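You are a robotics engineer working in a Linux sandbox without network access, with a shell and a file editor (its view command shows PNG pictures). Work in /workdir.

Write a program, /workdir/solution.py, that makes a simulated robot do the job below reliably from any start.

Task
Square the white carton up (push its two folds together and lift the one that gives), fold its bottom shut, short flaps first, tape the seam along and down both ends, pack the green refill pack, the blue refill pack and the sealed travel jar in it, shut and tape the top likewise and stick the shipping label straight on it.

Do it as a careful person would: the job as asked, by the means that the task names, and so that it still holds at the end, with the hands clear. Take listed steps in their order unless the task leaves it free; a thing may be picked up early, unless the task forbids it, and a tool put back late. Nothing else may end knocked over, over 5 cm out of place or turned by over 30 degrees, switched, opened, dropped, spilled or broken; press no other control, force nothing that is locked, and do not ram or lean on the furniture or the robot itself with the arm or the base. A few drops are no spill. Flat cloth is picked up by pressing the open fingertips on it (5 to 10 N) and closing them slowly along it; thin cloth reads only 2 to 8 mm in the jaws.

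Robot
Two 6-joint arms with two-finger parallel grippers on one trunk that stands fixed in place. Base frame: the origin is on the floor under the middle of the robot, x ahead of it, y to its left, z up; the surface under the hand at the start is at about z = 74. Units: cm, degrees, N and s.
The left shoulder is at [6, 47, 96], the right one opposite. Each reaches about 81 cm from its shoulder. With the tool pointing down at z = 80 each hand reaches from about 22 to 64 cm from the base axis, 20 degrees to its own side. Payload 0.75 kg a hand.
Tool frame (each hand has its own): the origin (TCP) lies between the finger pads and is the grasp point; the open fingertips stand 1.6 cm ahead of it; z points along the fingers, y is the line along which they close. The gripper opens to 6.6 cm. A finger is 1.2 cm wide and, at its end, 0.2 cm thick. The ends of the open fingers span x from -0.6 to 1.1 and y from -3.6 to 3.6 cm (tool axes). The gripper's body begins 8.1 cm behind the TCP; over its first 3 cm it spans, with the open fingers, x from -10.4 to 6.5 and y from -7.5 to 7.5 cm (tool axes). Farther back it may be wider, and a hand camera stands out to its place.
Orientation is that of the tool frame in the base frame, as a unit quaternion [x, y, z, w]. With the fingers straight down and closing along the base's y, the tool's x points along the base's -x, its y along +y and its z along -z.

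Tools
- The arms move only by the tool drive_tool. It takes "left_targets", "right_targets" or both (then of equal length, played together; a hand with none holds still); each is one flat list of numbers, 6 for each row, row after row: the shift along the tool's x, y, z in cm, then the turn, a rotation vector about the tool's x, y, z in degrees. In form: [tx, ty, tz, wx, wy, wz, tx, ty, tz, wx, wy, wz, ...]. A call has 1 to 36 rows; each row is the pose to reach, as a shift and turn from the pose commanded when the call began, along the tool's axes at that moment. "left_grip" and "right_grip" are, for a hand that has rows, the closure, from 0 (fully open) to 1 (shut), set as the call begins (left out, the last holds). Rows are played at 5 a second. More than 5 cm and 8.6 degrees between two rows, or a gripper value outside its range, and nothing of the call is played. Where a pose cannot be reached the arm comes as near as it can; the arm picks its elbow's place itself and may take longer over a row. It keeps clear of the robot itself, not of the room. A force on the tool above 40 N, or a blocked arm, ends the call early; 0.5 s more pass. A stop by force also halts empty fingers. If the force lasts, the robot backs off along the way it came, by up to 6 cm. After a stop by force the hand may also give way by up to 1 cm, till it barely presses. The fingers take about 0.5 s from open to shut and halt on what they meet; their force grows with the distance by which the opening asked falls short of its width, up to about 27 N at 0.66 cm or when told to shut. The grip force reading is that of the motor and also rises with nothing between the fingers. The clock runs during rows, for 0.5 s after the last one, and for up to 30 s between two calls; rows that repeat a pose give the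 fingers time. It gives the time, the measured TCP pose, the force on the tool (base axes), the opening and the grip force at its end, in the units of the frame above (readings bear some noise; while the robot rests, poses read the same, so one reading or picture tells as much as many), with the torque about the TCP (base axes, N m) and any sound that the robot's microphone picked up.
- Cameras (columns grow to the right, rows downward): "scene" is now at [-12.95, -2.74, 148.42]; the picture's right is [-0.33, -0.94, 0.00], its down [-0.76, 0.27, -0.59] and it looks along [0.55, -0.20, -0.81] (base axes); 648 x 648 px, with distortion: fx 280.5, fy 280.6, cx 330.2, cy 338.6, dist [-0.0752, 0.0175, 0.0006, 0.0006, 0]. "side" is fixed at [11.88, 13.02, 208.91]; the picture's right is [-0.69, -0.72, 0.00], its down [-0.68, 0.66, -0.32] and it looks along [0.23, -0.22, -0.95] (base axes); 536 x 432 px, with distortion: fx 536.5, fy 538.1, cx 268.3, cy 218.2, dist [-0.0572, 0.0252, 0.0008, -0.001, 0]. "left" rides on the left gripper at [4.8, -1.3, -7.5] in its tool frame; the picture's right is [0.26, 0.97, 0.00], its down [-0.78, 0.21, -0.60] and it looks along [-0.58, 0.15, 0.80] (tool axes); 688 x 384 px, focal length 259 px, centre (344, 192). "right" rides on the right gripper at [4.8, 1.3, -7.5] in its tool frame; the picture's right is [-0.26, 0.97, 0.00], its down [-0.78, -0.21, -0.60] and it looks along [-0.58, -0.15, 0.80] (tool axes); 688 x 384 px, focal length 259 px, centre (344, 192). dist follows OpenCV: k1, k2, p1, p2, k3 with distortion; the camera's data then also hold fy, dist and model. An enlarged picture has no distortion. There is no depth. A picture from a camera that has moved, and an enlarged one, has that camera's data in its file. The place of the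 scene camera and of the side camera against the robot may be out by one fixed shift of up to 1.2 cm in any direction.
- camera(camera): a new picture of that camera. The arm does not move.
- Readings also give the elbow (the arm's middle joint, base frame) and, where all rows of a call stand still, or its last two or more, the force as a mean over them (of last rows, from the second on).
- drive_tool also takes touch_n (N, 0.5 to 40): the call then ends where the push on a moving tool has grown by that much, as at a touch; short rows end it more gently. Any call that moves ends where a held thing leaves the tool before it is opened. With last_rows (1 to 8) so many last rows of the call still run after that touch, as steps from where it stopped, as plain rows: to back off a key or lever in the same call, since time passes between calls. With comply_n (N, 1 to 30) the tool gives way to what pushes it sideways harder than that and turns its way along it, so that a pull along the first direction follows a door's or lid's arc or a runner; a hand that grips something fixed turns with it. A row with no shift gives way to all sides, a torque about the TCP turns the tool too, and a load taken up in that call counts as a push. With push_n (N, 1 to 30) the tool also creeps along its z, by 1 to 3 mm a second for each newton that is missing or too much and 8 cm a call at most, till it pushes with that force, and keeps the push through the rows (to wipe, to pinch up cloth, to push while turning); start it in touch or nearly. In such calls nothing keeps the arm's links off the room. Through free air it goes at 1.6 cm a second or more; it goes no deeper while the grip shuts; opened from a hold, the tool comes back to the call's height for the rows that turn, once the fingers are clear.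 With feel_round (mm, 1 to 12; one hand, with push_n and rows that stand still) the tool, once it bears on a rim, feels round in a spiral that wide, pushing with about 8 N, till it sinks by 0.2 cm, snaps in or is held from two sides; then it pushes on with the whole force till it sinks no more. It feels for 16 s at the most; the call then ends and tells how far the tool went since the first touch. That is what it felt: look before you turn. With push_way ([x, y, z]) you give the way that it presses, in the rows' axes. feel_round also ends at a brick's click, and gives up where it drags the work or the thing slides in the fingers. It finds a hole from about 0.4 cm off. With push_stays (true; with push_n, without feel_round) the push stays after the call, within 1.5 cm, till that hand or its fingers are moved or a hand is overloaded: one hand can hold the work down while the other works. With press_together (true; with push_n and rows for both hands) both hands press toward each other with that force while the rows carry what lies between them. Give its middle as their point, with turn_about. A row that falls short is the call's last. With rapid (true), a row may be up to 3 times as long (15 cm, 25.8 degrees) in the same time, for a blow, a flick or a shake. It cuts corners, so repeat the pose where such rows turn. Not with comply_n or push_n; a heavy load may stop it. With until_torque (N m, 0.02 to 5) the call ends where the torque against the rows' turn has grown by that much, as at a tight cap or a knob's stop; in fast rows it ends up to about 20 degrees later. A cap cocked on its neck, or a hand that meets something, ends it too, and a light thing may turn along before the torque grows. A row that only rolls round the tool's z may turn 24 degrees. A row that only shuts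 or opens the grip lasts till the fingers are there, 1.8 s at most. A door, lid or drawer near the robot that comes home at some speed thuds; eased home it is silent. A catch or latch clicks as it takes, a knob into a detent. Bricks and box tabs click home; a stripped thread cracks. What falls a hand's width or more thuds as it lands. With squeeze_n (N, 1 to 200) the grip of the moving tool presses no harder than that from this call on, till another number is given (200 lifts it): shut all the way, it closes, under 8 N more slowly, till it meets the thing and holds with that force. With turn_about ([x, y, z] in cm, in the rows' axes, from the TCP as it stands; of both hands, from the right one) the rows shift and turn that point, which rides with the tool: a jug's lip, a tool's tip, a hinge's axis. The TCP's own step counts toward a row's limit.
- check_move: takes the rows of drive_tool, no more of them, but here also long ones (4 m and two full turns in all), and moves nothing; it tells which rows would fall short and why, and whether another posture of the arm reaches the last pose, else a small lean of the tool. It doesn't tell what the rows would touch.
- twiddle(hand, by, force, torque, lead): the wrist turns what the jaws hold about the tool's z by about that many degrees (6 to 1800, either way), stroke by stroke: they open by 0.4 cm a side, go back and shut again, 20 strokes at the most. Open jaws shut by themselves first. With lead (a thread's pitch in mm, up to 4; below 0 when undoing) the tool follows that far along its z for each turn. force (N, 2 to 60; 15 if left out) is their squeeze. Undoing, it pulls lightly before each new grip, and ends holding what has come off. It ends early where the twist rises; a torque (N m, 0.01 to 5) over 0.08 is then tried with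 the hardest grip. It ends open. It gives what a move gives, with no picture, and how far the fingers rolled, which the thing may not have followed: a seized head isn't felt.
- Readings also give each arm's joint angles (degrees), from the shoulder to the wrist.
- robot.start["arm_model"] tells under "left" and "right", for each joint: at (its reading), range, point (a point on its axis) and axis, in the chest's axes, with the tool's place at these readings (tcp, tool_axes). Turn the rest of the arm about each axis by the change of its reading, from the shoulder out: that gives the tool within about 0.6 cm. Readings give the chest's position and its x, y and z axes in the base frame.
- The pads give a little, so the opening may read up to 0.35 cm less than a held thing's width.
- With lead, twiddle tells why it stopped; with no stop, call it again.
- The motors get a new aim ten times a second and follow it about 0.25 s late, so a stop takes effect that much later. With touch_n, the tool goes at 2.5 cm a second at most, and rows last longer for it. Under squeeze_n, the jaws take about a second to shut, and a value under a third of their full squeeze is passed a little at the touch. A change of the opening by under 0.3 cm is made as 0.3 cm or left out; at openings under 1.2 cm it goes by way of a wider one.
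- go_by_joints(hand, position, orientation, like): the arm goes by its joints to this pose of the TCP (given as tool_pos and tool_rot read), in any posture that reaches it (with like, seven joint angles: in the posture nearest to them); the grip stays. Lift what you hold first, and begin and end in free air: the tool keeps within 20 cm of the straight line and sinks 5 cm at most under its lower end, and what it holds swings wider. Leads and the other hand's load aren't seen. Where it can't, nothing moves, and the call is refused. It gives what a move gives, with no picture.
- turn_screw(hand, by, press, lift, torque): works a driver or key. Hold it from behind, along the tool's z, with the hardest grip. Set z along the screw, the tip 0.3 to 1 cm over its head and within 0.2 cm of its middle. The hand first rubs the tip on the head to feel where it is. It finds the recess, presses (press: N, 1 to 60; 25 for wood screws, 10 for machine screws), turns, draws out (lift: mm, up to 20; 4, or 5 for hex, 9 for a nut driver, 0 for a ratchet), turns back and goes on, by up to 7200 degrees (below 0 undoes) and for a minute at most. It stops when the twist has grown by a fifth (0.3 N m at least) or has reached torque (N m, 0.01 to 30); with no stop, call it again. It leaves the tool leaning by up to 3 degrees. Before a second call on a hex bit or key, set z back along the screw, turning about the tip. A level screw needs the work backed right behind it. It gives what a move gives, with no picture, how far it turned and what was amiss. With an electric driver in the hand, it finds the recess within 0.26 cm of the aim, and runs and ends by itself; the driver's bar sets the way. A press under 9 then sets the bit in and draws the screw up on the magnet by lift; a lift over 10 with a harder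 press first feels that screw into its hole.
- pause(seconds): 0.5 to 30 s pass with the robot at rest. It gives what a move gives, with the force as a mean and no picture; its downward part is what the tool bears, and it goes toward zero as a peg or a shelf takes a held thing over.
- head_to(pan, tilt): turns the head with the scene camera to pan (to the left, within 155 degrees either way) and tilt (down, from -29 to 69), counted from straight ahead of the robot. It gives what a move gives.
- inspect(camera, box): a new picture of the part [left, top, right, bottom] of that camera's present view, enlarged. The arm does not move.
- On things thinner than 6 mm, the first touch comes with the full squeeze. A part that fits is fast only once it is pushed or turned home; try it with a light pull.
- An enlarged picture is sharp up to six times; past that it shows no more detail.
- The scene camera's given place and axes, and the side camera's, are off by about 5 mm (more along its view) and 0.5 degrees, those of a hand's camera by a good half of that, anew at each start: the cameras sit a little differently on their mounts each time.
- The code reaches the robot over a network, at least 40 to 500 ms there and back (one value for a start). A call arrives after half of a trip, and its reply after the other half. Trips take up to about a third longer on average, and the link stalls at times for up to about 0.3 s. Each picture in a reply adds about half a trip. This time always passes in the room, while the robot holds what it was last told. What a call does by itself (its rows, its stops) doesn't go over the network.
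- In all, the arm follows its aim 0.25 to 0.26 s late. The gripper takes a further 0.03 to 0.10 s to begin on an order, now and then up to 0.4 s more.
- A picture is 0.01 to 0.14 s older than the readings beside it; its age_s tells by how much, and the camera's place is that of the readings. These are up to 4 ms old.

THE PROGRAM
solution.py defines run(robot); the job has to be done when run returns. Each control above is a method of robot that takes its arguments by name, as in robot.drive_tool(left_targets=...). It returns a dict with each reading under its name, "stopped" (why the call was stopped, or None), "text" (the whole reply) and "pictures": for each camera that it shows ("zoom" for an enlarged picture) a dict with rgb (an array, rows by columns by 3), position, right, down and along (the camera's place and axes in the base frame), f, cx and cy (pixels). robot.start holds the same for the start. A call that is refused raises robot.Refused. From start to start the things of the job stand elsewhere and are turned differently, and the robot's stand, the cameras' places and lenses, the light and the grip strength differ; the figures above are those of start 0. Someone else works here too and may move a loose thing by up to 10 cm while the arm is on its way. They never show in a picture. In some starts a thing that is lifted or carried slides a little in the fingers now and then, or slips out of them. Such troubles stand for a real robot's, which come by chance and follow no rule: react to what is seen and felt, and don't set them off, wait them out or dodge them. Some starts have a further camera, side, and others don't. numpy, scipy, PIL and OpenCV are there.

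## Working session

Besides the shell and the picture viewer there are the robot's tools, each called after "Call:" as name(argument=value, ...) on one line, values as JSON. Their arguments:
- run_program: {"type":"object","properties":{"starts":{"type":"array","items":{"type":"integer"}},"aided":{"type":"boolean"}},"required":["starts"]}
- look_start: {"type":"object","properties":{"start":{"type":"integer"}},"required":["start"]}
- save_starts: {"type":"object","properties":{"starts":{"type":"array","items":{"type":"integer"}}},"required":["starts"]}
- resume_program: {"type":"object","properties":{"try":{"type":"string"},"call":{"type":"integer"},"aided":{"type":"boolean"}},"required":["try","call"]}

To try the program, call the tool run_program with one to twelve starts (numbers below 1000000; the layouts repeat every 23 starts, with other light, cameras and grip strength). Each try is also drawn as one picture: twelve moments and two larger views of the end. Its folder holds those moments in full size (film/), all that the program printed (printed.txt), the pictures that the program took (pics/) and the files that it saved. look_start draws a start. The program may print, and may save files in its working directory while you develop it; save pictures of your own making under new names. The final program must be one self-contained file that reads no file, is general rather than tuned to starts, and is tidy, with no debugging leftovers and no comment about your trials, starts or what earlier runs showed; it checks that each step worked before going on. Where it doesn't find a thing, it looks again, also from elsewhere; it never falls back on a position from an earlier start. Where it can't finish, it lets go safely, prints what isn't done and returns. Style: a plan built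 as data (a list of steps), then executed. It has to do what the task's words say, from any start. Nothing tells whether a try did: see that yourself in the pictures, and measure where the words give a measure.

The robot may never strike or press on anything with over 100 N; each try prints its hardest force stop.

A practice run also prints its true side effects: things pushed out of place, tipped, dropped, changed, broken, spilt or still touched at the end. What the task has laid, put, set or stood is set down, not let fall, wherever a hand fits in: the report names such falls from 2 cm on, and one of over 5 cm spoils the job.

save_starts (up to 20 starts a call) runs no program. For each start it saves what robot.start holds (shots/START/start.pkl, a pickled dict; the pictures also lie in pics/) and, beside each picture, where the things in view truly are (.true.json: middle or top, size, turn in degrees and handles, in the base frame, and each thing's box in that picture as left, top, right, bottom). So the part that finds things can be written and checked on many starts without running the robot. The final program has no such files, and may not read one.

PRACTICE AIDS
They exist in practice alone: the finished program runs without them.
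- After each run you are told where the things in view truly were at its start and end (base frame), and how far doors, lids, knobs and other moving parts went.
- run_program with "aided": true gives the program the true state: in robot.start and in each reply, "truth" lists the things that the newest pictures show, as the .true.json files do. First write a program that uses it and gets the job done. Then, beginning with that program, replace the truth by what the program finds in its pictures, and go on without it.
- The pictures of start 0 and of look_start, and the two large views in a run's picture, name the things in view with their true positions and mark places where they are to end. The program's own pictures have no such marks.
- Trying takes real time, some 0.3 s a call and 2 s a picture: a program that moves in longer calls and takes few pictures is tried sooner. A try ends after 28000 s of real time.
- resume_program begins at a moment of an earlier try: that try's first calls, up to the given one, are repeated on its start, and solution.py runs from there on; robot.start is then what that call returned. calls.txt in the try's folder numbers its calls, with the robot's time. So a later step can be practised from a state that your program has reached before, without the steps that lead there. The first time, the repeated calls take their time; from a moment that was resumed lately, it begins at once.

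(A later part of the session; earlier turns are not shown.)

```bash
cd /workdir; cat src/a_geo.py src/b_arm.py
```

```text
"""Square, shut, tape, pack and label a carton with two arms and the scene camera.

Lengths are in cm and angles in degrees; a pose is a 4 x 4 matrix in the base frame.
The job is the list PLAN at the end of this file.
"""
from contextlib import suppress
from itertools import product

import cv2
import numpy as np
from scipy.optimize import least_squares
from scipy.sparse.csgraph import dijkstra
from scipy.spatial.transform import Rotation

X, Y, Z = np.eye(3)
TABLE = 74.0


class Trouble(Exception):
    """A step did not come out as it should."""


# ---------------------------------------------------------------- geometry

def vec(*values):
    return np.array(values, float)


def unit(v):
    return np.asarray(v, float) / np.linalg.norm(v, axis=-1, keepdims=True)


def norm(v):
    return np.linalg.norm(v, axis=-1)


def cos(angle):
    return np.cos(np.radians(angle))


def sin(angle):
    return np.sin(np.radians(angle))


def atan(y, x):
    return np.degrees(np.arctan2(y, x))


def wrap(angle, period=360):
    return (angle + period / 2) % period - period / 2


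def shift(*v):
    pose = np.eye(4)
    pose[:3, 3] = np.ravel(v)
    return pose


def spin(axis, angle, at=None):
    """Turn about an axis through the point `at`; many angles give many poses."""
    x, y, z = unit(axis)
    cross = np.array([[0, -z, y, 0], [z, 0, -x, 0], [-y, x, 0, 0], [0, 0, 0, 0]])
    angle = np.asarray(angle, float)[..., None, None]
    pose = np.eye(4) + sin(angle) * cross + (1 - cos(angle)) * (cross @ cross)
    return pose if at is None else shift(at) @ pose @ shift(-np.asarray(at))


def screw(move, turn):
    """The pose with this shift and this rotation vector."""
    pose = np.eye(4) + np.zeros(np.shape(move)[:-1] + (1, 1))
    pose[..., :3, :3], pose[..., :3, 3] = Rotation.from_rotvec(turn, degrees=True).as_matrix(), move
    return pose


def frame(point, z, y):
    """The pose at `point` with this z axis and its y axis as near to `y` as can be."""
    pose, z = shift(point), unit(z)
    x = unit(np.cross(y, z))
    pose[:3, :3] = np.column_stack([x, np.cross(z, x), z])
    return pose


def level(x, y, z, yaw):
    return shift(x, y, z) @ spin(Z, yaw)


def spot(pose):
    return np.asarray(pose)[..., :3, 3]


def heading(pose):
    return atan(pose[1, 0], pose[0, 0])


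def inverse(pose):
    return np.linalg.inv(pose)


def carry(pose, points):
    return np.asarray(points, float) @ np.swapaxes(pose[..., :3, :3], -1, -2) + (
        spot(pose) if pose.ndim == 2 else spot(pose)[..., None, :])


def turn_of(pose):
    return Rotation.from_matrix(pose[..., :3, :3]).as_rotvec(degrees=True)


def between(a, b, share):
    return shift(share * (spot(b) - spot(a))) @ a @ screw(0 * Z, share * turn_of(inverse(a) @ b))


def strides(a, b, step, turn):
    """How many rows it takes from one pose to another."""
    return max(norm(spot(b) - spot(a)) / step, norm(turn_of(inverse(a) @ b)) / turn)


def corners(half):
    return np.array(list(product(*[(-h, h) for h in half])), float)


def box_gap(box, balls):
    """The gap between a box (pose, half sizes) and balls (x, y, z, radius)."""
    pose, half = box
    over = np.abs((balls[..., :3] - spot(pose)) @ pose[:3, :3]) - half
    return norm(np.maximum(over, 0)) + np.minimum(over.max(-1), 0) - balls[..., 3]


# ---------------------------------------------------------------- arms

UPPER, BEND, FORE, HAND = 30.594, 11.31, 30.0, 19.97
JOINT_LOW = vec(-175, -104, 2, -175, 8, -175)
JOINT_HIGH = vec(175, 70, 178, 175, 126, 175)
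REACH = 59.0
FLANGE = frame(HAND * X, X, Y)
TIP, OPEN = vec(0.35, 0, 1.6), 6.6
PLATFORM = (shift(-15, 0, 78), vec(30, 70, 5.3))
BODY = [PLATFORM, (shift(-15, 0, 115), vec(6, 6, 40))] + [(shift(6, y, 88), vec(6.5, 6.5, 10)) for y in (-47, 47)]
FINGER_BALLS = [(0.3, 0.2, 1.0, 0.6), (0, 0.5, -1.2, 1.3), (0, 1.0, -4.6, 2.6)]
BODY_BALLS = [(0, y, -8.9, 2.6) for y in (-5.5, -2, 2, 5.5)] + [
    (-0.4, 0, -12, 3), (-5, 0, -12.5, 1.8), (-8.2, 0, -12.4, 3.1), (0, 0, -16, 3.6), (0, 0, -20, 4)]


def tool(tip, z, y):
    """The pose with the middle of the fingertips at `tip`, pointing along z, closing along y."""
    return frame(tip, z, y) @ shift(-TIP)


def slanted(tip, swing, dip):
    """The hand pointing along y, swung toward x and dipped; its jaws are level, its big camera below."""
    return shift(tip) @ spin(Z, -swing) @ spin(X, -dip) @ tool(0 * Z, Y, X)


def rolled(way, angle):
    """The same way with the hand rolled about its fingertips."""
    return np.asarray(way) @ spin(Z, angle, TIP)


def either(way, swings=(0,)):
    """A way with both rolls of the hand, and swung about the upright through the fingertips."""
    ways = [[spin(Z, swing, carry(pose, TIP)) @ pose for pose in way] for swing in swings]
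    return np.array([rolled(way, roll) for way in ways for roll in (0, 180)])


class Arm:
    """One arm, always in the posture with the elbow up and the wrist bent forward."""

    def __init__(self, name):
        self.name = name
        self.side = 1 if name == 'left' else -1
        self.shoulder = vec(6, 47 * self.side, 96)
        self.zero = np.zeros(9)            # errors of the joint readings, then of the mount
        self.sag = np.zeros(6)             # by how much the joints stay off their command
        self.thing = None                  # the name of what the hand holds
        self.load = np.zeros((0, 4))       # balls around it, in tool axes
        self.read = self.sent = None       # measured and commanded pose, as the motors have them
        self.gap, self.force, self.adrift = OPEN, 0 * Z, False

    def chain(self, q):
        """The elbow's place and the tool's pose at these joint angles."""
        q = np.moveaxis(q, -1, 0)
        elbow = shift(self.shoulder) @ spin(Z, q[0]) @ spin(Y, q[1] + BEND) @ shift(UPPER * Z)
        wrist = elbow @ spin(Y, q[2] - BEND - 90) @ shift(FORE * X)
        return spot(elbow), wrist @ spin(X, q[3]) @ spin(Y, q[4]) @ spin(X, q[5]) @ FLANGE

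    def wrist(self, pose):
        return spot(pose) - HAND * pose[..., :3, 2] - self.shoulder

    def joints(self, pose):
        pose = np.asarray(pose)
        x, y, z = np.moveaxis(self.wrist(pose), -1, 0)
        fold = (x * x + y * y + z * z - UPPER ** 2 - FORE ** 2) / (2 * UPPER * FORE)
        fold = np.degrees(np.arccos(np.clip(fold, -1, 1)))
        lift = atan(np.hypot(x, y), z) - atan(FORE * sin(fold), UPPER + FORE * cos(fold))
        m = spin(Y, 90 - lift - fold) @ spin(Z, -atan(y, x)) @ pose @ inverse(FLANGE)
        return np.stack([atan(y, x), lift - BEND, fold + BEND, atan(m[..., 1, 0], -m[..., 2, 0]),
                         np.degrees(np.arccos(np.clip(m[..., 0, 0], -1, 1))),
                         atan(m[..., 0, 1], m[..., 0, 2])], -1)

    def true(self, read, zero=None):
        zero = self.zero if zero is None else zero
        return shift(zero[6:]) @ self.chain(self.joints(read) + zero[:6])[1]

    def to_send(self, pose):
        return self.chain(self.joints(shift(-self.zero[6:]) @ pose) - self.zero[:6] - self.sag)[1]

    @property
    def pose(self):
        return self.true(self.read)

    @property
    def aim(self):
        return self.true(self.sent, self.zero + np.r_[self.sag, 0, 0, 0])

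    @property
    def resting(self):
        """The command under which the free arm comes to rest where it is now."""
        return self.chain(self.joints(self.read) - self.sag)[1]

    @property
    def lag(self):
        """The shift that makes up for how far the hand trails its command."""
        return shift(spot(self.aim) - spot(self.pose))

    def unload(self):
        self.thing, self.load = None, self.load[:0]

    def pushing(self, way, force):
        """The options of a move that keeps pushing this way."""
        return dict(push_n=force, push_way=(unit(way) @ self.aim[:3, :3]).tolist())

    def ease(self, poses):
        """How far inside its reach and joint limits (4 degrees to the cm) the arm is at each pose."""
        poses = np.asarray(poses)
        q = self.joints(poses)
        limits = np.minimum(q - JOINT_LOW, JOINT_HIGH - q).min(-1) / 4
        return np.minimum(limits, REACH - norm(self.wrist(poses)))

    def passes(self, a, b):
        """Whether the arm can go straight from one pose to the other."""
        poses = np.array([between(a, b, share) for share in np.linspace(0, 1, 12)])
        return self.ease(poses).min() > 0 and np.abs(np.diff(self.joints(poses), axis=0)).max() < 40

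    def balls(self, poses, gap=None, loaded=True):
        """Balls around the fingers, the hand, its load and the forearm."""
        poses = np.asarray(poses)
        gap = self.gap if gap is None else gap
        own = np.array([(x, s * (y + gap / 2), z, r) for x, y, z, r in FINGER_BALLS for s in (-1, 1)]
                       + BODY_BALLS + [(5.1, -1.3 * self.side, -7.6, 1.6)] + list(self.load) * loaded)
        hand = carry(poses, own[:, :3])
        wrist = (self.wrist(poses) + self.shoulder)[..., None, :]
        elbow = self.chain(self.joints(poses))[0][..., None, :]
        places = np.concatenate([hand, wrist + (elbow - wrist) * np.linspace(0.2, 1, 5)[:, None]], -2)
        radii = np.broadcast_to(np.r_[own[:, 3], [4.0] * 5][:, None], places.shape[:-1] + (1,))
        return np.concatenate([places, radii], -1)


def ball_gap(these, those):
    """The least gap between two sets of balls."""
    apart = norm(these[..., :, None, :3] - those[..., None, :, :3])
    return (apart - these[..., :, None, 3] - those[..., None, :, 3]).min((-1, -2))


class Driver:
    """Moves the two arms along lines, and through free air around the things on the table."""

    def __init__(self, robot):
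        self.robot = robot
        self.left, self.right = self.arms = Arm('left'), Arm('right')
        self.blocks = {}                   # name -> boxes that the arms keep clear of
        self.heard = ''
        self.note(robot.start)
        for arm in self.arms:
            arm.sent, arm.adrift = arm.read, True

    def other(self, arm):
        return self.right if arm is self.left else self.left

    def note(self, reply):
        self.reply = reply
        self.heard += ' '.join(line for line in reply.get('text', '').split('\n') if 'heard' in line)
        for arm in self.arms:
            arm.read = shift(reply[arm.name + '_tool_pos'])
            arm.read[:3, :3] = Rotation.from_quat(reply[arm.name + '_tool_rot']).as_matrix()
            arm.gap = reply[arm.name + '_width']
            arm.force = np.array(reply[arm.name + '_contact_force'])

    def play(self, paths, gaps=None, **options):
        """Play rows of poses, {arm: poses}; tells whether they all ran."""
        count = max(map(len, paths.values()))
        for arm, path in paths.items():
            if arm.ease(path).min() < -1.2:
                raise Trouble(f'the {arm.name} arm cannot reach far enough')
        paths = {arm: arm.to_send(np.array(list(path) + [path[-1]] * (count - len(path))))
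                 for arm, path in paths.items()}
        for arm, gap in (gaps or {}).items():
            options[arm.name + '_grip'] = float(np.clip(1 - gap / OPEN, 0, 1))
        for first in range(0, count, 36):
            for arm, path in paths.items():
                rows = inverse(arm.sent) @ path[first:first + 36]
                options[arm.name + '_targets'] = np.hstack([spot(rows), turn_of(rows)]).ravel().tolist()
            self.note(self.robot.drive_tool(**options))
            short = bool(self.reply['stopped']) or 'out of reach' in self.reply['text']
            for arm, path in paths.items():
                arm.sent = arm.resting if short else path[first:first + 36][-1]
                if 'push_n' in options and not short:
                    way = arm.sent[:3, :3] @ options.get('push_way', Z)
                    crept = shift(way * (0.4 - spot(arm.lag) @ way))
                    arm.sent, paths[arm] = crept @ arm.sent, crept @ path
                arm.adrift |= short or 'push_n' in options
            for arm in paths:
                if arm.thing and 'left the tool' in (self.reply['stopped'] or '') and arm.gap < 1.5:
                    raise Trouble(f'the {arm.thing} has slipped out of the hand')
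            if short:
                return False
        return True

    def lines(self, ways, gaps=None, step=2.0, turn=6.0, rest=1, **options):
        """Move in straight lines through the poses of {arm: poses}, both arms in step."""
        ways = {arm: [arm.aim] + list(np.reshape(way, (-1, 4, 4))) for arm, way in ways.items()}
        paths = {arm: [] for arm in ways}
        for i in range(1, min(map(len, ways.values()))):
            count = 1 + int(max(strides(way[i - 1], way[i], step, turn) for way in ways.values()))
            for arm, way in ways.items():
                paths[arm] += [between(way[i - 1], way[i], (k + 1) / count) for k in range(count)]
        return self.play({arm: path + path[-1:] * rest for arm, path in paths.items()}, gaps, **options)

    def line(self, arm, way, gap=None, **options):
        return self.lines({arm: way}, None if gap is None else {arm: gap}, **options)

    def nudge(self, arm, move, **options):
        return self.line(arm, shift(move) @ arm.aim, **options)

    def grip(self, arm, gap, squeeze=200):
        self.line(arm, arm.aim, gap, rest=3 if squeeze == 200 else 6, squeeze_n=squeeze)
        return arm.gap

    def settle(self, arm, goal, within=0.2, axes=(1, 1, 1), **options):
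        """Take up the sag and the lag of the soft joints."""
        for _ in range(3):
            miss = (spot(goal) - spot(arm.pose)) * axes
            if norm(miss) < within or norm(miss) > 4.5:
                break
            self.nudge(arm, miss, **options)

    def boxes(self, skip):
        return [box for name, boxes in self.blocks.items() if name not in skip for box in boxes]

    def room(self, arm, poses, skip=(), gap=None, at_work=False):
        """The gaps between the arm, at each pose, and each thing that it must not touch.

        At work the fingers may touch the table, the hand may come close to it, and the other arm is left out.
        """
        balls = arm.balls(poses, gap)
        gaps = [box_gap(box, balls).min(-1) - 1.5 for box in BODY]
        gaps += [box_gap(box, balls).min(-1) for box in self.boxes(skip)]
        gaps.append(((balls[..., 2] - balls[..., 3])[..., 6 * at_work:].min(-1) - TABLE) * (40 if at_work else 1))
        if not at_work:
            gaps.append(ball_gap(balls, self.other(arm).balls(self.other(arm).pose)) - 1)
        return np.stack(gaps, -1)

    def merit(self, arm, ways, skip=(), gap=OPEN):
        """The margin that the arm has all along each way of key poses."""
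        ways = np.asarray(ways)
        merit = arm.ease(ways).min(-1)
        if ways.shape[-3] > 1:
            merit = np.where(np.abs(np.diff(arm.joints(ways), axis=-2)).max((-1, -2)) > 150, -20.0, merit)
        hopeful = np.argwhere(merit > -3)
        for part in np.array_split(hopeful, 1 + len(hopeful) // 500):
            part = tuple(part.T)
            merit[part] = np.minimum(merit[part], self.room(arm, ways[part], skip, gap, True).min((-1, -2)))
        return merit

    def choose(self, arm, ways, skip=(), gap=OPEN, ample=4):
        """The best of several ways to do one thing; of nearly equal ones, the first."""
        merit = np.minimum(self.merit(arm, ways, skip, gap), ample)
        return np.asarray(ways)[np.argmax(merit > merit.max() - 0.5)]

    def route(self, arm, goal, gap, upright, margin, count):
        """Poses that lead clear of everything to the goal: the shortest way through a road map, or None."""
        rng = np.random.default_rng(0)
        ends = np.array([arm.aim, goal])
        near = np.minimum(self.room(arm, ends, gap=gap) - 0.3, margin)
        slope, limits = margin / 6, np.minimum(arm.ease(ends).min() - 0.2, -1)

        def leg(a, b):
            share = np.linspace(0, 1, 3 + int(np.abs(q[a] - q[b]).max() / 2.5))
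            if upright:
                return np.array([between(nodes[a], nodes[b], s) for s in share])
            return arm.chain(q[a] + np.outer(share, q[b] - q[a]))[1]

        def free(poses):
            needs = [n + slope * (norm(spot(poses) - spot(end)) + norm(turn_of(inverse(end) @ poses)) / 8)[:, None]
                     for n, end in zip(near, ends)]
            clear = self.room(arm, poses, gap=gap) >= np.minimum(np.minimum(*needs), margin)
            return clear.all(1) & (arm.ease(poses) > limits)

        nodes = list(ends) + [shift(0, 0, up) @ end @ shift(0, 0, -back) for end in ends
                              for up in (0, 5, 10, 16, 24) for back in (0, 6, 12) if up or back]
        nodes += [shift(rng.normal((-3, 4 * arm.side, 12), 9)) @ between(*ends, rng.random())
                  for _ in range(count)]
        nodes += [shift(rng.normal((0, 0, 1), 1) * reach) @ end @ screw(0 * Z, rng.normal(0, 0.3 if upright else 3, 3) * reach)
                  for end in ends for reach in np.linspace(1, 12, count // 3)]
        nodes = np.array(nodes)
        nodes = nodes[free(nodes) | (np.arange(len(nodes)) < 2)]
        q = arm.joints(nodes)
        cost = 2 + norm(spot(nodes)[:, None] - spot(nodes)) + 0.15 * norm(q[:, None] - q)
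        legs = {}
        for _ in range(4 * count):
            before = dijkstra(cost, indices=0, return_predecessors=True)[1]
            if before[1] < 0:
                break
            way = [1]
            while way[0]:
                way.insert(0, before[way[0]])
            for a, b in zip(way, way[1:]):
                if (a, b) not in legs:
                    legs[a, b] = poses = leg(a, b)
                    if not free(poses).all() or np.abs(np.diff(arm.joints(poses), axis=0)).max() > 40:
                        cost[a, b] = cost[b, a] = 0
                        break
            else:
                return np.concatenate([legs[pair] for pair in zip(way, way[1:])])
        return None

    def travel(self, arm, goal, gap=None, upright=False, step=4.0, turn=7.5):
        """Go through free air; `upright` keeps a load from being tipped on the way."""
        if arm.ease(goal) < -1:
            raise Trouble(f'the {arm.name} arm cannot reach far enough')
        if arm.adrift:
            arm.sent = arm.resting
        for margin, count in (2.5, 90), (1.3, 150), (0.4, 240):
            poses = self.route(arm, goal, max(arm.gap, gap or 0), upright, margin, count)
            if poses is not None:
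                break
        else:
            raise Trouble(f'no free way for the {arm.name} arm')
        length = np.r_[0, np.cumsum([strides(a, b, step, turn) + 1e-6 for a, b in zip(poses, poses[1:])])]
        marks = np.interp(np.linspace(0, length[-1], 2 + int(length[-1]))[1:], length, np.arange(len(poses)))
        path = [between(poses[int(m)], poses[min(int(m) + 1, len(poses) - 1)], m % 1) for m in marks]
        if not self.play({arm: path + path[-1:]}, None if gap is None else {arm: gap}):
            raise Trouble(f'the {arm.name} arm was stopped on its way')
        if arm.adrift:
            self.note(self.robot.go_by_joints(
                hand=arm.name, position=spot(arm.sent).tolist(), like=self.reply[arm.name + '_joint angles'],
                orientation=Rotation.from_matrix(arm.sent[:3, :3]).as_quat().tolist()))
            arm.adrift = False

    def park(self, arm, gap=None):
        self.travel(arm, frame((22, 52 if arm is self.left else -70, 108), -Z, Y), gap)
```

```bash
cd /workdir; sed -n 296,705p src/f_job.py
```

```text
        lips, hanging = (shift(SIDE * cos(self.shear), 0, -SIDE - CARD / 2) @ way[:, None] for way in (LIPS, HANGING_LIPS))
        upright = shift(-WALL * Z) @ spin(X, -90)
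        handy = np.argsort(-np.minimum(driver.merit(arm, middle @ lips, ['carton']), 1), kind='stable')[:6]
        goal = self.closing_place(ON_FLAPS, [(arm, [shift(z * Z) @ upright for z in (0, 7)] @ hanging[handy])])
        end = goal @ upright
        keys = [middle, shift(12 * Z) @ middle, shift(10 * Z) @ between(middle, end, 0.5)]
        before, *way = driver.choose(arm, np.hstack([middle @ lips @ shift(0, 0, -6), keys @ lips, shift(6 * Z) @ end @ hanging]), ['carton'])
        driver.travel(arm, before, 5.5)
        if self.see_lying():
            raise Trouble('the carton has moved')
        driver.line(arm, way[0], step=1.5)
        driver.grip(arm, 0)
        del driver.blocks['carton']
        driver.line(arm, way[1:], step=1.5, turn=5, rest=3)
        self.flaps, self.shear = np.zeros(4), 85
        self.set_standing(goal)
        driver.nudge(arm, -6 * Z, step=0.7)
        driver.grip(arm, 4.5)
        driver.line(arm, arm.aim @ shift(0, 0, -7))
        self.see_standing()
        if self.quality < 0.4:
            self.tell_stance()
        if not self.stands:
            raise Trouble('the carton does not stand')

    # ---- folding an end shut

    def standing_room(self, places):
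        footing = self.footing(places, corners((END, SIDE, 0)))
        return np.minimum(self.clearance(places, box_balls((END, SIDE, 13.6), (0, 0, -6)), ['carton']) - 1,
                          1 + np.maximum(footing, 0.35 * footing))

    def standing_place(self, z, moves, y, now=None, skip=()):
        places = self.grid(z, np.arange(-22, 7, 1.5), range(-120, -59, 5))
        return self.station(places, self.standing_room, moves, level(self.edge + 11, y, z, -90), now, skip)

    def closing_place(self, z, moves=(), now=None):
        taping = [[gun_at(*key) for key in TAPING] + [spin(Z, -4) @ gun_at(*TAPING[-2])]] @ gun_hold(PITCH)
        return self.standing_place(z, [
            (self.left, SEAM[:, [0, -1]]), (self.right, taping),
            (self.left, NEAR_FLAP[:, [0, -1]]),
            (self.left, short_flap(-1)[:, [0, -1]]), (self.right, short_flap(1)[:, [0, -1]]),
            (self.right, far_flap(self.spread)[:, [0, -1]]), (self.left, LEFT_STOP[:, [0, -1]]), *moves], -13, now, ['gun'])

    def fold_short_flaps(self):
        """Fold each against the other hand and pinch it to its wall; so held, the carton is set right."""
        driver, left, right = self.driver, self.left, self.right
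        goal = self.closing_place(self.top[2, 3])
        for _ in range(5):
            ways = {}
            for arm, flare in zip(driver.arms, FLAP * np.maximum(-sin(self.flaps), 0)):
                own = short_flap(-arm.side, flare)
                ways[arm] = driver.choose(arm, np.hstack([self.top @ own, goal @ own[:, [-1, -2, 0]]]), ['carton'])
                driver.travel(arm, ways[arm][0], OPEN)
            if self.see_standing(give=(12, 12, 0, 0)):
                continue
            driver.line(left, [ways[left][1], self.top @ shift(1.7, 0, -4) @ inverse(self.top) @ ways[left][1]], step=1.2)
            for arm in right, left:
                driver.line(arm, ways[arm][1:7], step=0.9)
                driver.line(arm, ways[arm][7], 0.3, step=0.9, rest=5)
            driver.lines({arm: shift(0.8 * Z) @ way[7:9] for arm, way in ways.items()}, step=1, turn=3)
            driver.lines({arm: arm.lag @ way[8] for arm, way in ways.items()}, step=1, rest=3)
            driver.lines({arm: [way[9], shift(13 * Z) @ way[9]] for arm, way in ways.items()},
                         dict.fromkeys(ways, OPEN), step=1.5)
            self.flaps[:2], self.shear, self.top = 100, 90, goal
            self.see_standing((8, 8, 25), (105, 105, 15, 0))
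            if self.flaps[:2].min() > 89:
                return
        raise Trouble('the short flaps do not stay shut')

    def slanted_way(self, ways):
        """The flattest of the left hand's ways that keeps its camera off the robot's platform."""
        return self.driver.choose(self.left, self.top @ ways, ['carton'], 0, 1.5)

    def fold_long_flaps(self):
        """Fold each against the other hand; the right one holds the far flap down."""
        driver, left, right = self.driver, self.left, self.right
        far = driver.choose(right, self.top @ far_flap(self.spread), ['carton'])
        driver.travel(left, self.top @ NEAR_FLAP[0, 0], 0)
        driver.travel(right, far[0], OPEN)
        stop = self.top @ NEAR_STOP[[0] * (len(far) - 6) + [0, 1, 2, 3, 4]]
        driver.lines({left: stop, right: far[1:]}, step=0.9)
        self.press(right, 12, -0.6 * Y)
        driver.line(left, self.top @ NEAR_FLAP[0, 0])
        self.flaps[3] = 88
        self.see_standing((4, 4, 15), (0, 0, 20, 60))
        for _ in range(3):
            near, seam = self.slanted_way(NEAR_FLAP), self.slanted_way(SEAM)
            driver.line(left, near[:2])
            driver.line(left, near[2:], step=0.4)
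            driver.line(left, [near[3], seam[0]], step=1.5)
            self.flaps[2] = 35
            self.see_standing((4, 4, 15), (0, 0, 40, 0))
            if self.flaps[2] > 25:
                return
            driver.line(left, [shift(6 * Z) @ near[2], shift(5 * Z) @ near[0]])
        raise Trouble('the near flap does not fold')

    def shut_long_flaps(self):
        """Fold them unless tape holds them already; then the left hand lies across the seam and holds both."""
        driver, left, right = self.driver, self.left, self.right
        taped = self.flaps[2:].min() > 80
        for _ in range(3):
            goal = self.closing_place(self.top[2, 3], now=self.top)
            if goal is self.top:
                break
            self.slide_carton(goal, self.see_carton if taped else lambda: self.see_standing(give=(0, 0, 0, 0)))
        if taped:
            driver.travel(left, self.slanted_way(SEAM)[0], 0)
        else:
            self.fold_long_flaps()
        seam = self.slanted_way(SEAM)
        driver.line(left, seam[0])
        driver.settle(left, seam[0], 0.3)
        driver.line(left, left.lag @ seam[1:], step=0.8)
        self.press(left, 16)
        driver.nudge(right, 10 * Z + 3 * self.top[:3, 0])
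        self.flaps[2] = 88
        self.set_standing(self.top)
        driver.park(right)
        if taped:
            self.see_seam()
        else:
            self.see_standing((3, 3, 10), (0, 0, 0, 0))
        _, across, height = carry(inverse(self.top) @ left.pose, TIP)
        if across < 0.7 or abs(height - 0.5) > 1:
            raise Trouble('the long flaps are not shut')

    # ---- taping

    def grip_gun(self):
        driver, arm = self.driver, self.right
        grips = np.array([gun_hold(tilt - 90) for tilt in (10, 25, 0, 35, -15, -30)])
        for _ in range(5):
            self.see_gun()
            grip = inverse(self.gun) @ driver.choose(arm, np.stack([shift(z * Z) @ self.gun @ grips for z in (0, 9)], 1), ['gun'])[0]
            driver.travel(arm, shift(9 * Z) @ self.gun @ grip, 5)
            if self.see_gun_from(arm):
                driver.line(arm, [shift(z * Z) @ self.gun @ grip for z in (6, 3.5)], step=1.5)
                driver.settle(arm, shift(3.5 * Z) @ self.gun @ grip)
                driver.nudge(arm, -2.6 * Z, step=1)
                if abs(driver.grip(arm, 0) - 2.2) < 0.5:
                    return
                driver.line(arm, shift(7 * Z) @ arm.aim, 5)
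            driver.park(arm)
        raise Trouble('the tape gun could not be gripped')

    def release_gun(self, place):
        """Let go of the gun, which should lie at this place, and look at it."""
        self.driver.grip(self.right, 5.5)
        self.right.unload()
        self.set_gun(place)
        self.clear_away(self.right, 9)
        self.see_gun()

    def drag_gun(self, place):
        """Draw the lying gun to this place by its handle, unless it lies there."""
        for tries_left in 2, 1, 0:
            if strides(place, self.gun, 3, 15) < 1:
                return
            if tries_left:
                self.grip_gun()
                self.driver.line(self.right, shift(0.5 * Z) @ place @ inverse(self.gun) @ self.right.aim, step=1, turn=3, rest=3)
                self.release_gun(place)
        raise Trouble('the tape gun does not get to its place')

    def airing_place(self):
        """Where the gun can hang, nose down, while the hand swings about its handle."""
        places = np.array([level(x, y, z, yaw) @ spin(Y, 90) @ shift(-GUN_GRIP)
                           for x, y, z, yaw in product(range(30, 55, 4), range(-62, -9, 4), (106, 110, 115), (0, -20, 20))])
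        merit = self.driver.merit(self.right, places[:, None] @ [gun_hold(pitch) for pitch in (-5, 20, 45, 68)], ['gun'])
        merit = np.minimum(merit, self.clearance(places, GUN_BALLS, ['gun']) - 5)
        return places[np.argmax(np.minimum(merit, 3) - 0.02 * norm(spot(places) - spot(self.gun)))]

    def take_gun(self):
        """Lift the gun till it hangs, and swing the hand on round to the side of its steel plate."""
        driver, arm = self.driver, self.right
        self.grip_gun()
        del driver.blocks['gun']
        place, swing, arm.thing = self.airing_place(), PITCH + 28, 'gun'
        start, end = arm.aim, place @ gun_hold(20)
        self.set_hold(inverse(end) @ place)
        driver.line(arm, [shift(9 * Z) @ start, shift(0, 0, 103 - between(start, end, 0.5)[2, 3]) @ between(start, end, 0.5), end], step=1.5, turn=4)
        for tries_left in 2, 1, 0:
            driver.line(arm, [place @ gun_hold(pitch) for pitch in (35, swing)], turn=4, rest=3)
            driver.line(arm, place @ gun_hold(PITCH), turn=4, rest=3)
            self.set_hold(inverse(shift(-1, 0, 0.5) @ gun_hold(PITCH)))
            driver.travel(arm, self.gun_way((19, 4, 35))[0], upright=True, step=3, turn=5)
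            driver.line(arm, arm.aim, rest=2)
            self.see_held_gun(1.5)
            swing += PITCH - self.pitch
            if self.pitch > PITCH - 8 or not tries_left or arm.ease(place @ gun_hold(swing)) < -1:
                return
            driver.travel(arm, place @ gun_hold(PITCH), upright=True, step=3, turn=5)

    @property
    def pitch(self):
        """The angle between the fingers and the held gun's handle."""
        return atan(self.hold[2, 2], self.hold[2, 0])

    def gun_way(self, *keys):
        """The hand's poses for these places and leans of the gun."""
        return self.top @ [gun_at(*key) for key in keys] @ inverse(self.hold)

    def gun_miss(self, key):
        """How far the roller is from where it should be, in the carton's axes."""
        return vec(key[0], 0, key[1]) - spot(inverse(self.top) @ self.right.pose @ self.hold)

    def lead_gun(self, keys, free, **options):
        """Lead the roller through these keys, making up for the arm's lag along the `free` axes."""
        for key in keys:
            self.driver.line(self.right, shift(self.top[:3, :3] @ self.trim) @ self.gun_way(key), **{'step': 0.7, 'turn': 3, **options})
            self.trim += np.clip(self.gun_miss(key), -1.2, 1.2) * free

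    def see_roller(self):
        """Where the roller is, in the carton's axes; the next keys are counted from there."""
        self.see_held_gun(0.4)
        aimed, roller = spot(inverse(self.top) @ [self.right.aim, self.right.pose] @ self.hold)
        self.trim = aimed - roller
        return roller

    def take_drift(self, hold):
        """Go on with this hold, but with the roller as far across the seam as it was last seen."""
        pose, across = self.right.pose, self.top[:3, 1]
        self.set_hold(inverse(pose) @ shift(across * (spot(pose @ self.hold - pose @ hold) @ across)) @ pose @ hold)

    def see_drift(self):
        """Where the roller is while the gun bends in the jaws; only its drift across the seam is made up for."""
        hold, trim = self.hold, self.trim
        roller = self.see_roller()
        self.take_drift(hold)
        self.trim = trim * (X + Z) + self.trim * Y
        return roller

    def centre_roller(self, key):
        """Bring the roller to this key in free air, right over the seam."""
        for _ in range(4):
            self.lead_gun([key, key], X + Y + Z, step=1, rest=2)
            self.see_roller()
            if norm(self.gun_miss(key) / vec(0.6, 0.35, 0.8)) < 1:
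                break
        if norm(self.gun_miss(key)) > 1.4:
            raise Trouble('the roller does not get to its place')
        self.unloaded = self.hold

    def reach_wall(self):
        """Carry the gun over the left hand to the left end wall."""
        way = self.gun_way((14, 15, 38), (-9, 15.5, 40), (-15.5, 9, 35), (-16, 2, 26), (-15, -3, 17))
        self.driver.line(self.right, way, step=2.5, turn=4, rest=3)
        self.see_roller()
        self.lead_gun([(-14.5, -6.5, 14)], X + Y + Z, step=1.5, rest=2)
        self.centre_roller((-13.7, -6.5, 14))

    def tape_left_wall(self):
        """Lean the roller on the wall, as hard as the gun bears in the jaws, and roll up it onto the top."""
        for reach in -7, -6, -5.5:
            self.driver.heard = ''
            self.lead_gun([(x, -6.3, 14 + 1.4 * (-13.5 - x)) for x in np.linspace(-12, reach, 6)], Y)
            for z, lean in (-5.5, 6), (-4, 9), (-2.5, 13):
                self.see_drift()
                self.lead_gun([(reach, z, lean)], Y + Z, step=0.5)
            if 'rip' in self.driver.heard:
                break
            self.take_drift(self.unloaded)
            self.lead_gun([(-14.5, -3, 14)], Y)
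            self.centre_roller((-13.7, -5.8, 14))
        else:
            raise Trouble('the tape does not take on the end wall')
        self.see_drift()
        self.lead_gun([(-7, -1, 17), (-7, 0, 18)], Y + Z, step=0.5)
        for z in 0.8, 1.3, 1.7, 2.1, 2.5:
            self.lead_gun([(-7, z, 18)], Y, step=0.25, rest=3)
            if self.see_drift()[0] > -9.6:
                return
        raise Trouble('the roller does not get onto the carton')

    def roll(self, xs):
        """Press the roller on the top and roll it along the seam."""
        right = self.right
        for x in xs:
            self.trim[2] = spot(right.aim @ self.hold)[2] - self.top[2, 3] - 1.3
            self.lead_gun([(x, 1.3, lean_at(x))], X + Y, rest=2, **right.pushing(-Z, 11))
            if abs(self.gun_miss((x, 1.3))[2]) > 3.5:
                raise Trouble('the roller has left the carton')

    def lift_roller(self):
        self.driver.nudge(self.right, 3 * Z, step=0.7)
        self.take_drift(self.unloaded)
        self.trim *= Y
        x = spot(inverse(self.top) @ self.right.pose @ self.hold)[0]
        self.lead_gun([(x, 2.8, lean_at(x))], X + Y + Z)

    def tape_top(self):
        """Roll along the seam; where the roller has strayed or the tape has not followed, set it down anew."""
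        driver, left, right = self.driver, self.left, self.right
        holding = True
        self.press(right, 11, 0.7 * X)
        for _ in range(13):
            laid, (x, across, _) = self.see_seam(), self.see_roller()
            if laid > 8 and x > 9.6:
                return
            if laid < x - 3.2 or abs(across) > 0.65:
                self.lift_roller()
                start = max(min(laid - 0.5, x), -9.3)
                x = max(start, -8.3)
                self.centre_roller((x, 2.6, lean_at(x)))
                self.lead_gun([(x, 1.2, lean_at(x))], Y, step=0.4)
                self.press(right, 11, 0.9 * X)
                self.see_roller()
                self.roll([start, start + 1, start + 2])
            elif holding:
                self.press(right, 11)
                way = [shift(self.top[:3, :3] @ move) @ left.aim for move in ((1, -1.5, 2.5), (2, -11, 4.5))]
                holding = not driver.line(left, [*way, self.top @ shift(0, -6, 4) @ NEAR_FLAP[0, 0]], step=1.2)
            else:
                self.roll(np.linspace(x, 10.3 if x > 3 else x + 6, 5)[1:])
        raise Trouble('the tape does not take on the seam')

    def roll_on_wall(self, keys):
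        """Press the roller on the right end wall, and lead it through these heights and leans."""
        right = self.right
        for z, lean in keys:
            self.trim[0] = spot(inverse(self.top) @ right.aim @ self.hold)[0] - 13
            self.lead_gun([(13, z, lean)], Y + Z, step=0.5, rest=2, **right.pushing(-self.top[:3, 0], 8))

    def tape_right_wall(self):
        """Roll down the wall against the left hand, and tip the blade onto the tape."""
        driver, left, right = self.driver, self.left, self.right
        stop = driver.choose(left, self.top @ LEFT_STOP, ['carton'])
        driver.travel(left, stop[0], OPEN)
        driver.settle(left, stop[0], 0.3)
        driver.line(left, left.lag @ stop[1:], step=0.8)
        self.press(left, 12, 0.5 * X)
        self.take_drift(self.unloaded)
        self.trim *= Y
        self.lead_gun([(11.3, 1.5, 38), (12.7, 1.7, 45)], Y)
        self.see_roller()
        self.lead_gun([(14.2, 1.2, 65), (14.5, -1, 85)], X + Y + Z)
        self.see_taped((3, 3, 10))
        self.centre_roller((14.2, -2.4, 85))
        self.lead_gun([(13.3, -2.4, 85), (12.5, -2.2, 85)], Y)
        driver.nudge(right, 0.8 * Z, step=0.15, rest=3, **right.pushing(-self.top[:3, 0], 8))
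        for depths in (-2.5, -1.7), (-3, -4.5), (-5.8, -7):
            if self.see_roller()[0] < 11.6:
                raise Trouble('the roller does not bear on the end wall')
            self.roll_on_wall([(z, 85) for z in depths])
        for lean in 70, 55, 47, 42, 37:
            driver.heard = ''
            self.roll_on_wall([(-7, lean)])
            if 'snap' in driver.heard and lean < 55:
                break
        self.trim *= Y + Z
        self.lead_gun([(16, -6.5, 45), (20, -2, 35)], Y)
        driver.line(left, [shift(-1.5 * self.top[:3, 0] + 5 * Z) @ left.aim, shift(4 * Z) @ stop[0]])
        driver.park(left)

    def put_gun_back(self):
        """Set its nose on the table and lay it down, while it turns in the jaws."""
        driver, arm = self.driver, self.right
        self.see_held_gun(0.4)
        hand, home = inverse(self.hold), self.gun_home
        way = driver.choose(arm, [[home @ spin(Y, rise, (1.4, 0, -GUN_HEIGHT)) @ shift(spot(hand) - GUN_GRIP) @ gun_hold(pitch)
                                   for rise, pitch in zip(np.linspace(66, 0, 7), np.linspace(self.pitch, tilt - 90, 7))]
                                  for tilt in (20, 10, 30)], ['gun'])
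        driver.travel(arm, shift(5 * Z) @ way[0], upright=True, step=3, turn=5)
        driver.line(arm, [*way[:-1], shift(0.4 * Z) @ way[-1]], step=1, turn=4, rest=3)
        self.release_gun(home)
        self.drag_gun(home)

    def check_tape(self):
        """Look at the seam from above, and at each end wall with a hand."""
        driver = self.driver
        self.see_taped()
        laid, depths = self.see_seam(), []
        for arm in driver.arms:
            driver.travel(arm, driver.choose(arm, self.top @ wall_view(-arm.side))[0], OPEN)
            depths.append(self.see_wall_tape(arm))
            driver.park(arm)
        if laid < 10 or min(depths) < 3:
            raise Trouble('the tape does not run along the seam and down both ends')

    # ---- packing

    def turn_over(self):
        """Take the carton by its end walls between both hands, and roll it onto its bottom where it can be packed."""
        driver = self.driver
        if self.top[2, 3] < ON_BOTTOM + 1:
            return self.see_standing()
        goal = self.standing_place(ON_BOTTOM, [
            (self.left, [[packed(name, end, z) @ packing_holds(name)[0] for name, end, z in (
                ('blue pack', -1, 0), ('blue pack', -1, 12), ('jar', 0, 22), ('blue pack', 1, 0))]]),
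            (self.left, NEAR_PINCH), (self.right, FLARE[:, [0, -1]]),
            *[(arm, shift(0, 0, ON_FLAPS - ON_BOTTOM) @ end_press(-arm.side, 1)[:, -2:]) for arm in driver.arms]], -3)
        for _ in range(4):
            self.see_taped()
            tops = [between(self.top, shift(0, 0, ON_FLAPS - ON_BOTTOM) @ goal, share) for share in (0, 0, 0, 0.3, 0.7, 1, 1, 1)]
            options = [{arm: tops @ end_press(-arm.side, way) for arm in driver.arms} for way in (1, -1)]
            option = max(options, key=lambda option: min(driver.merit(arm, ways, ['carton'], 4).max() for arm, ways in option.items()))
            ways = {arm: driver.choose(arm, ways, ['carton'], 4) for arm, ways in option.items()}
            for arm, way in ways.items():
                driver.travel(arm, way[0], 4)
                driver.settle(arm, way[0], 0.3)
            if not self.see_taped():
                break
        driver.lines({arm: way[1] for arm, way in ways.items()}, step=0.8, rest=3)
        driver.lines({arm: way[2:-2] for arm, way in ways.items()}, step=1, turn=5, rest=3)
        hover = goal @ shift(0, 0, 6.4 + 3 - WALL)
        for _ in range(3):
            seen = self.see_carried(hover)
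            if self.quality < 0.3 or strides(seen, hover, 1, 4) < 1:
```

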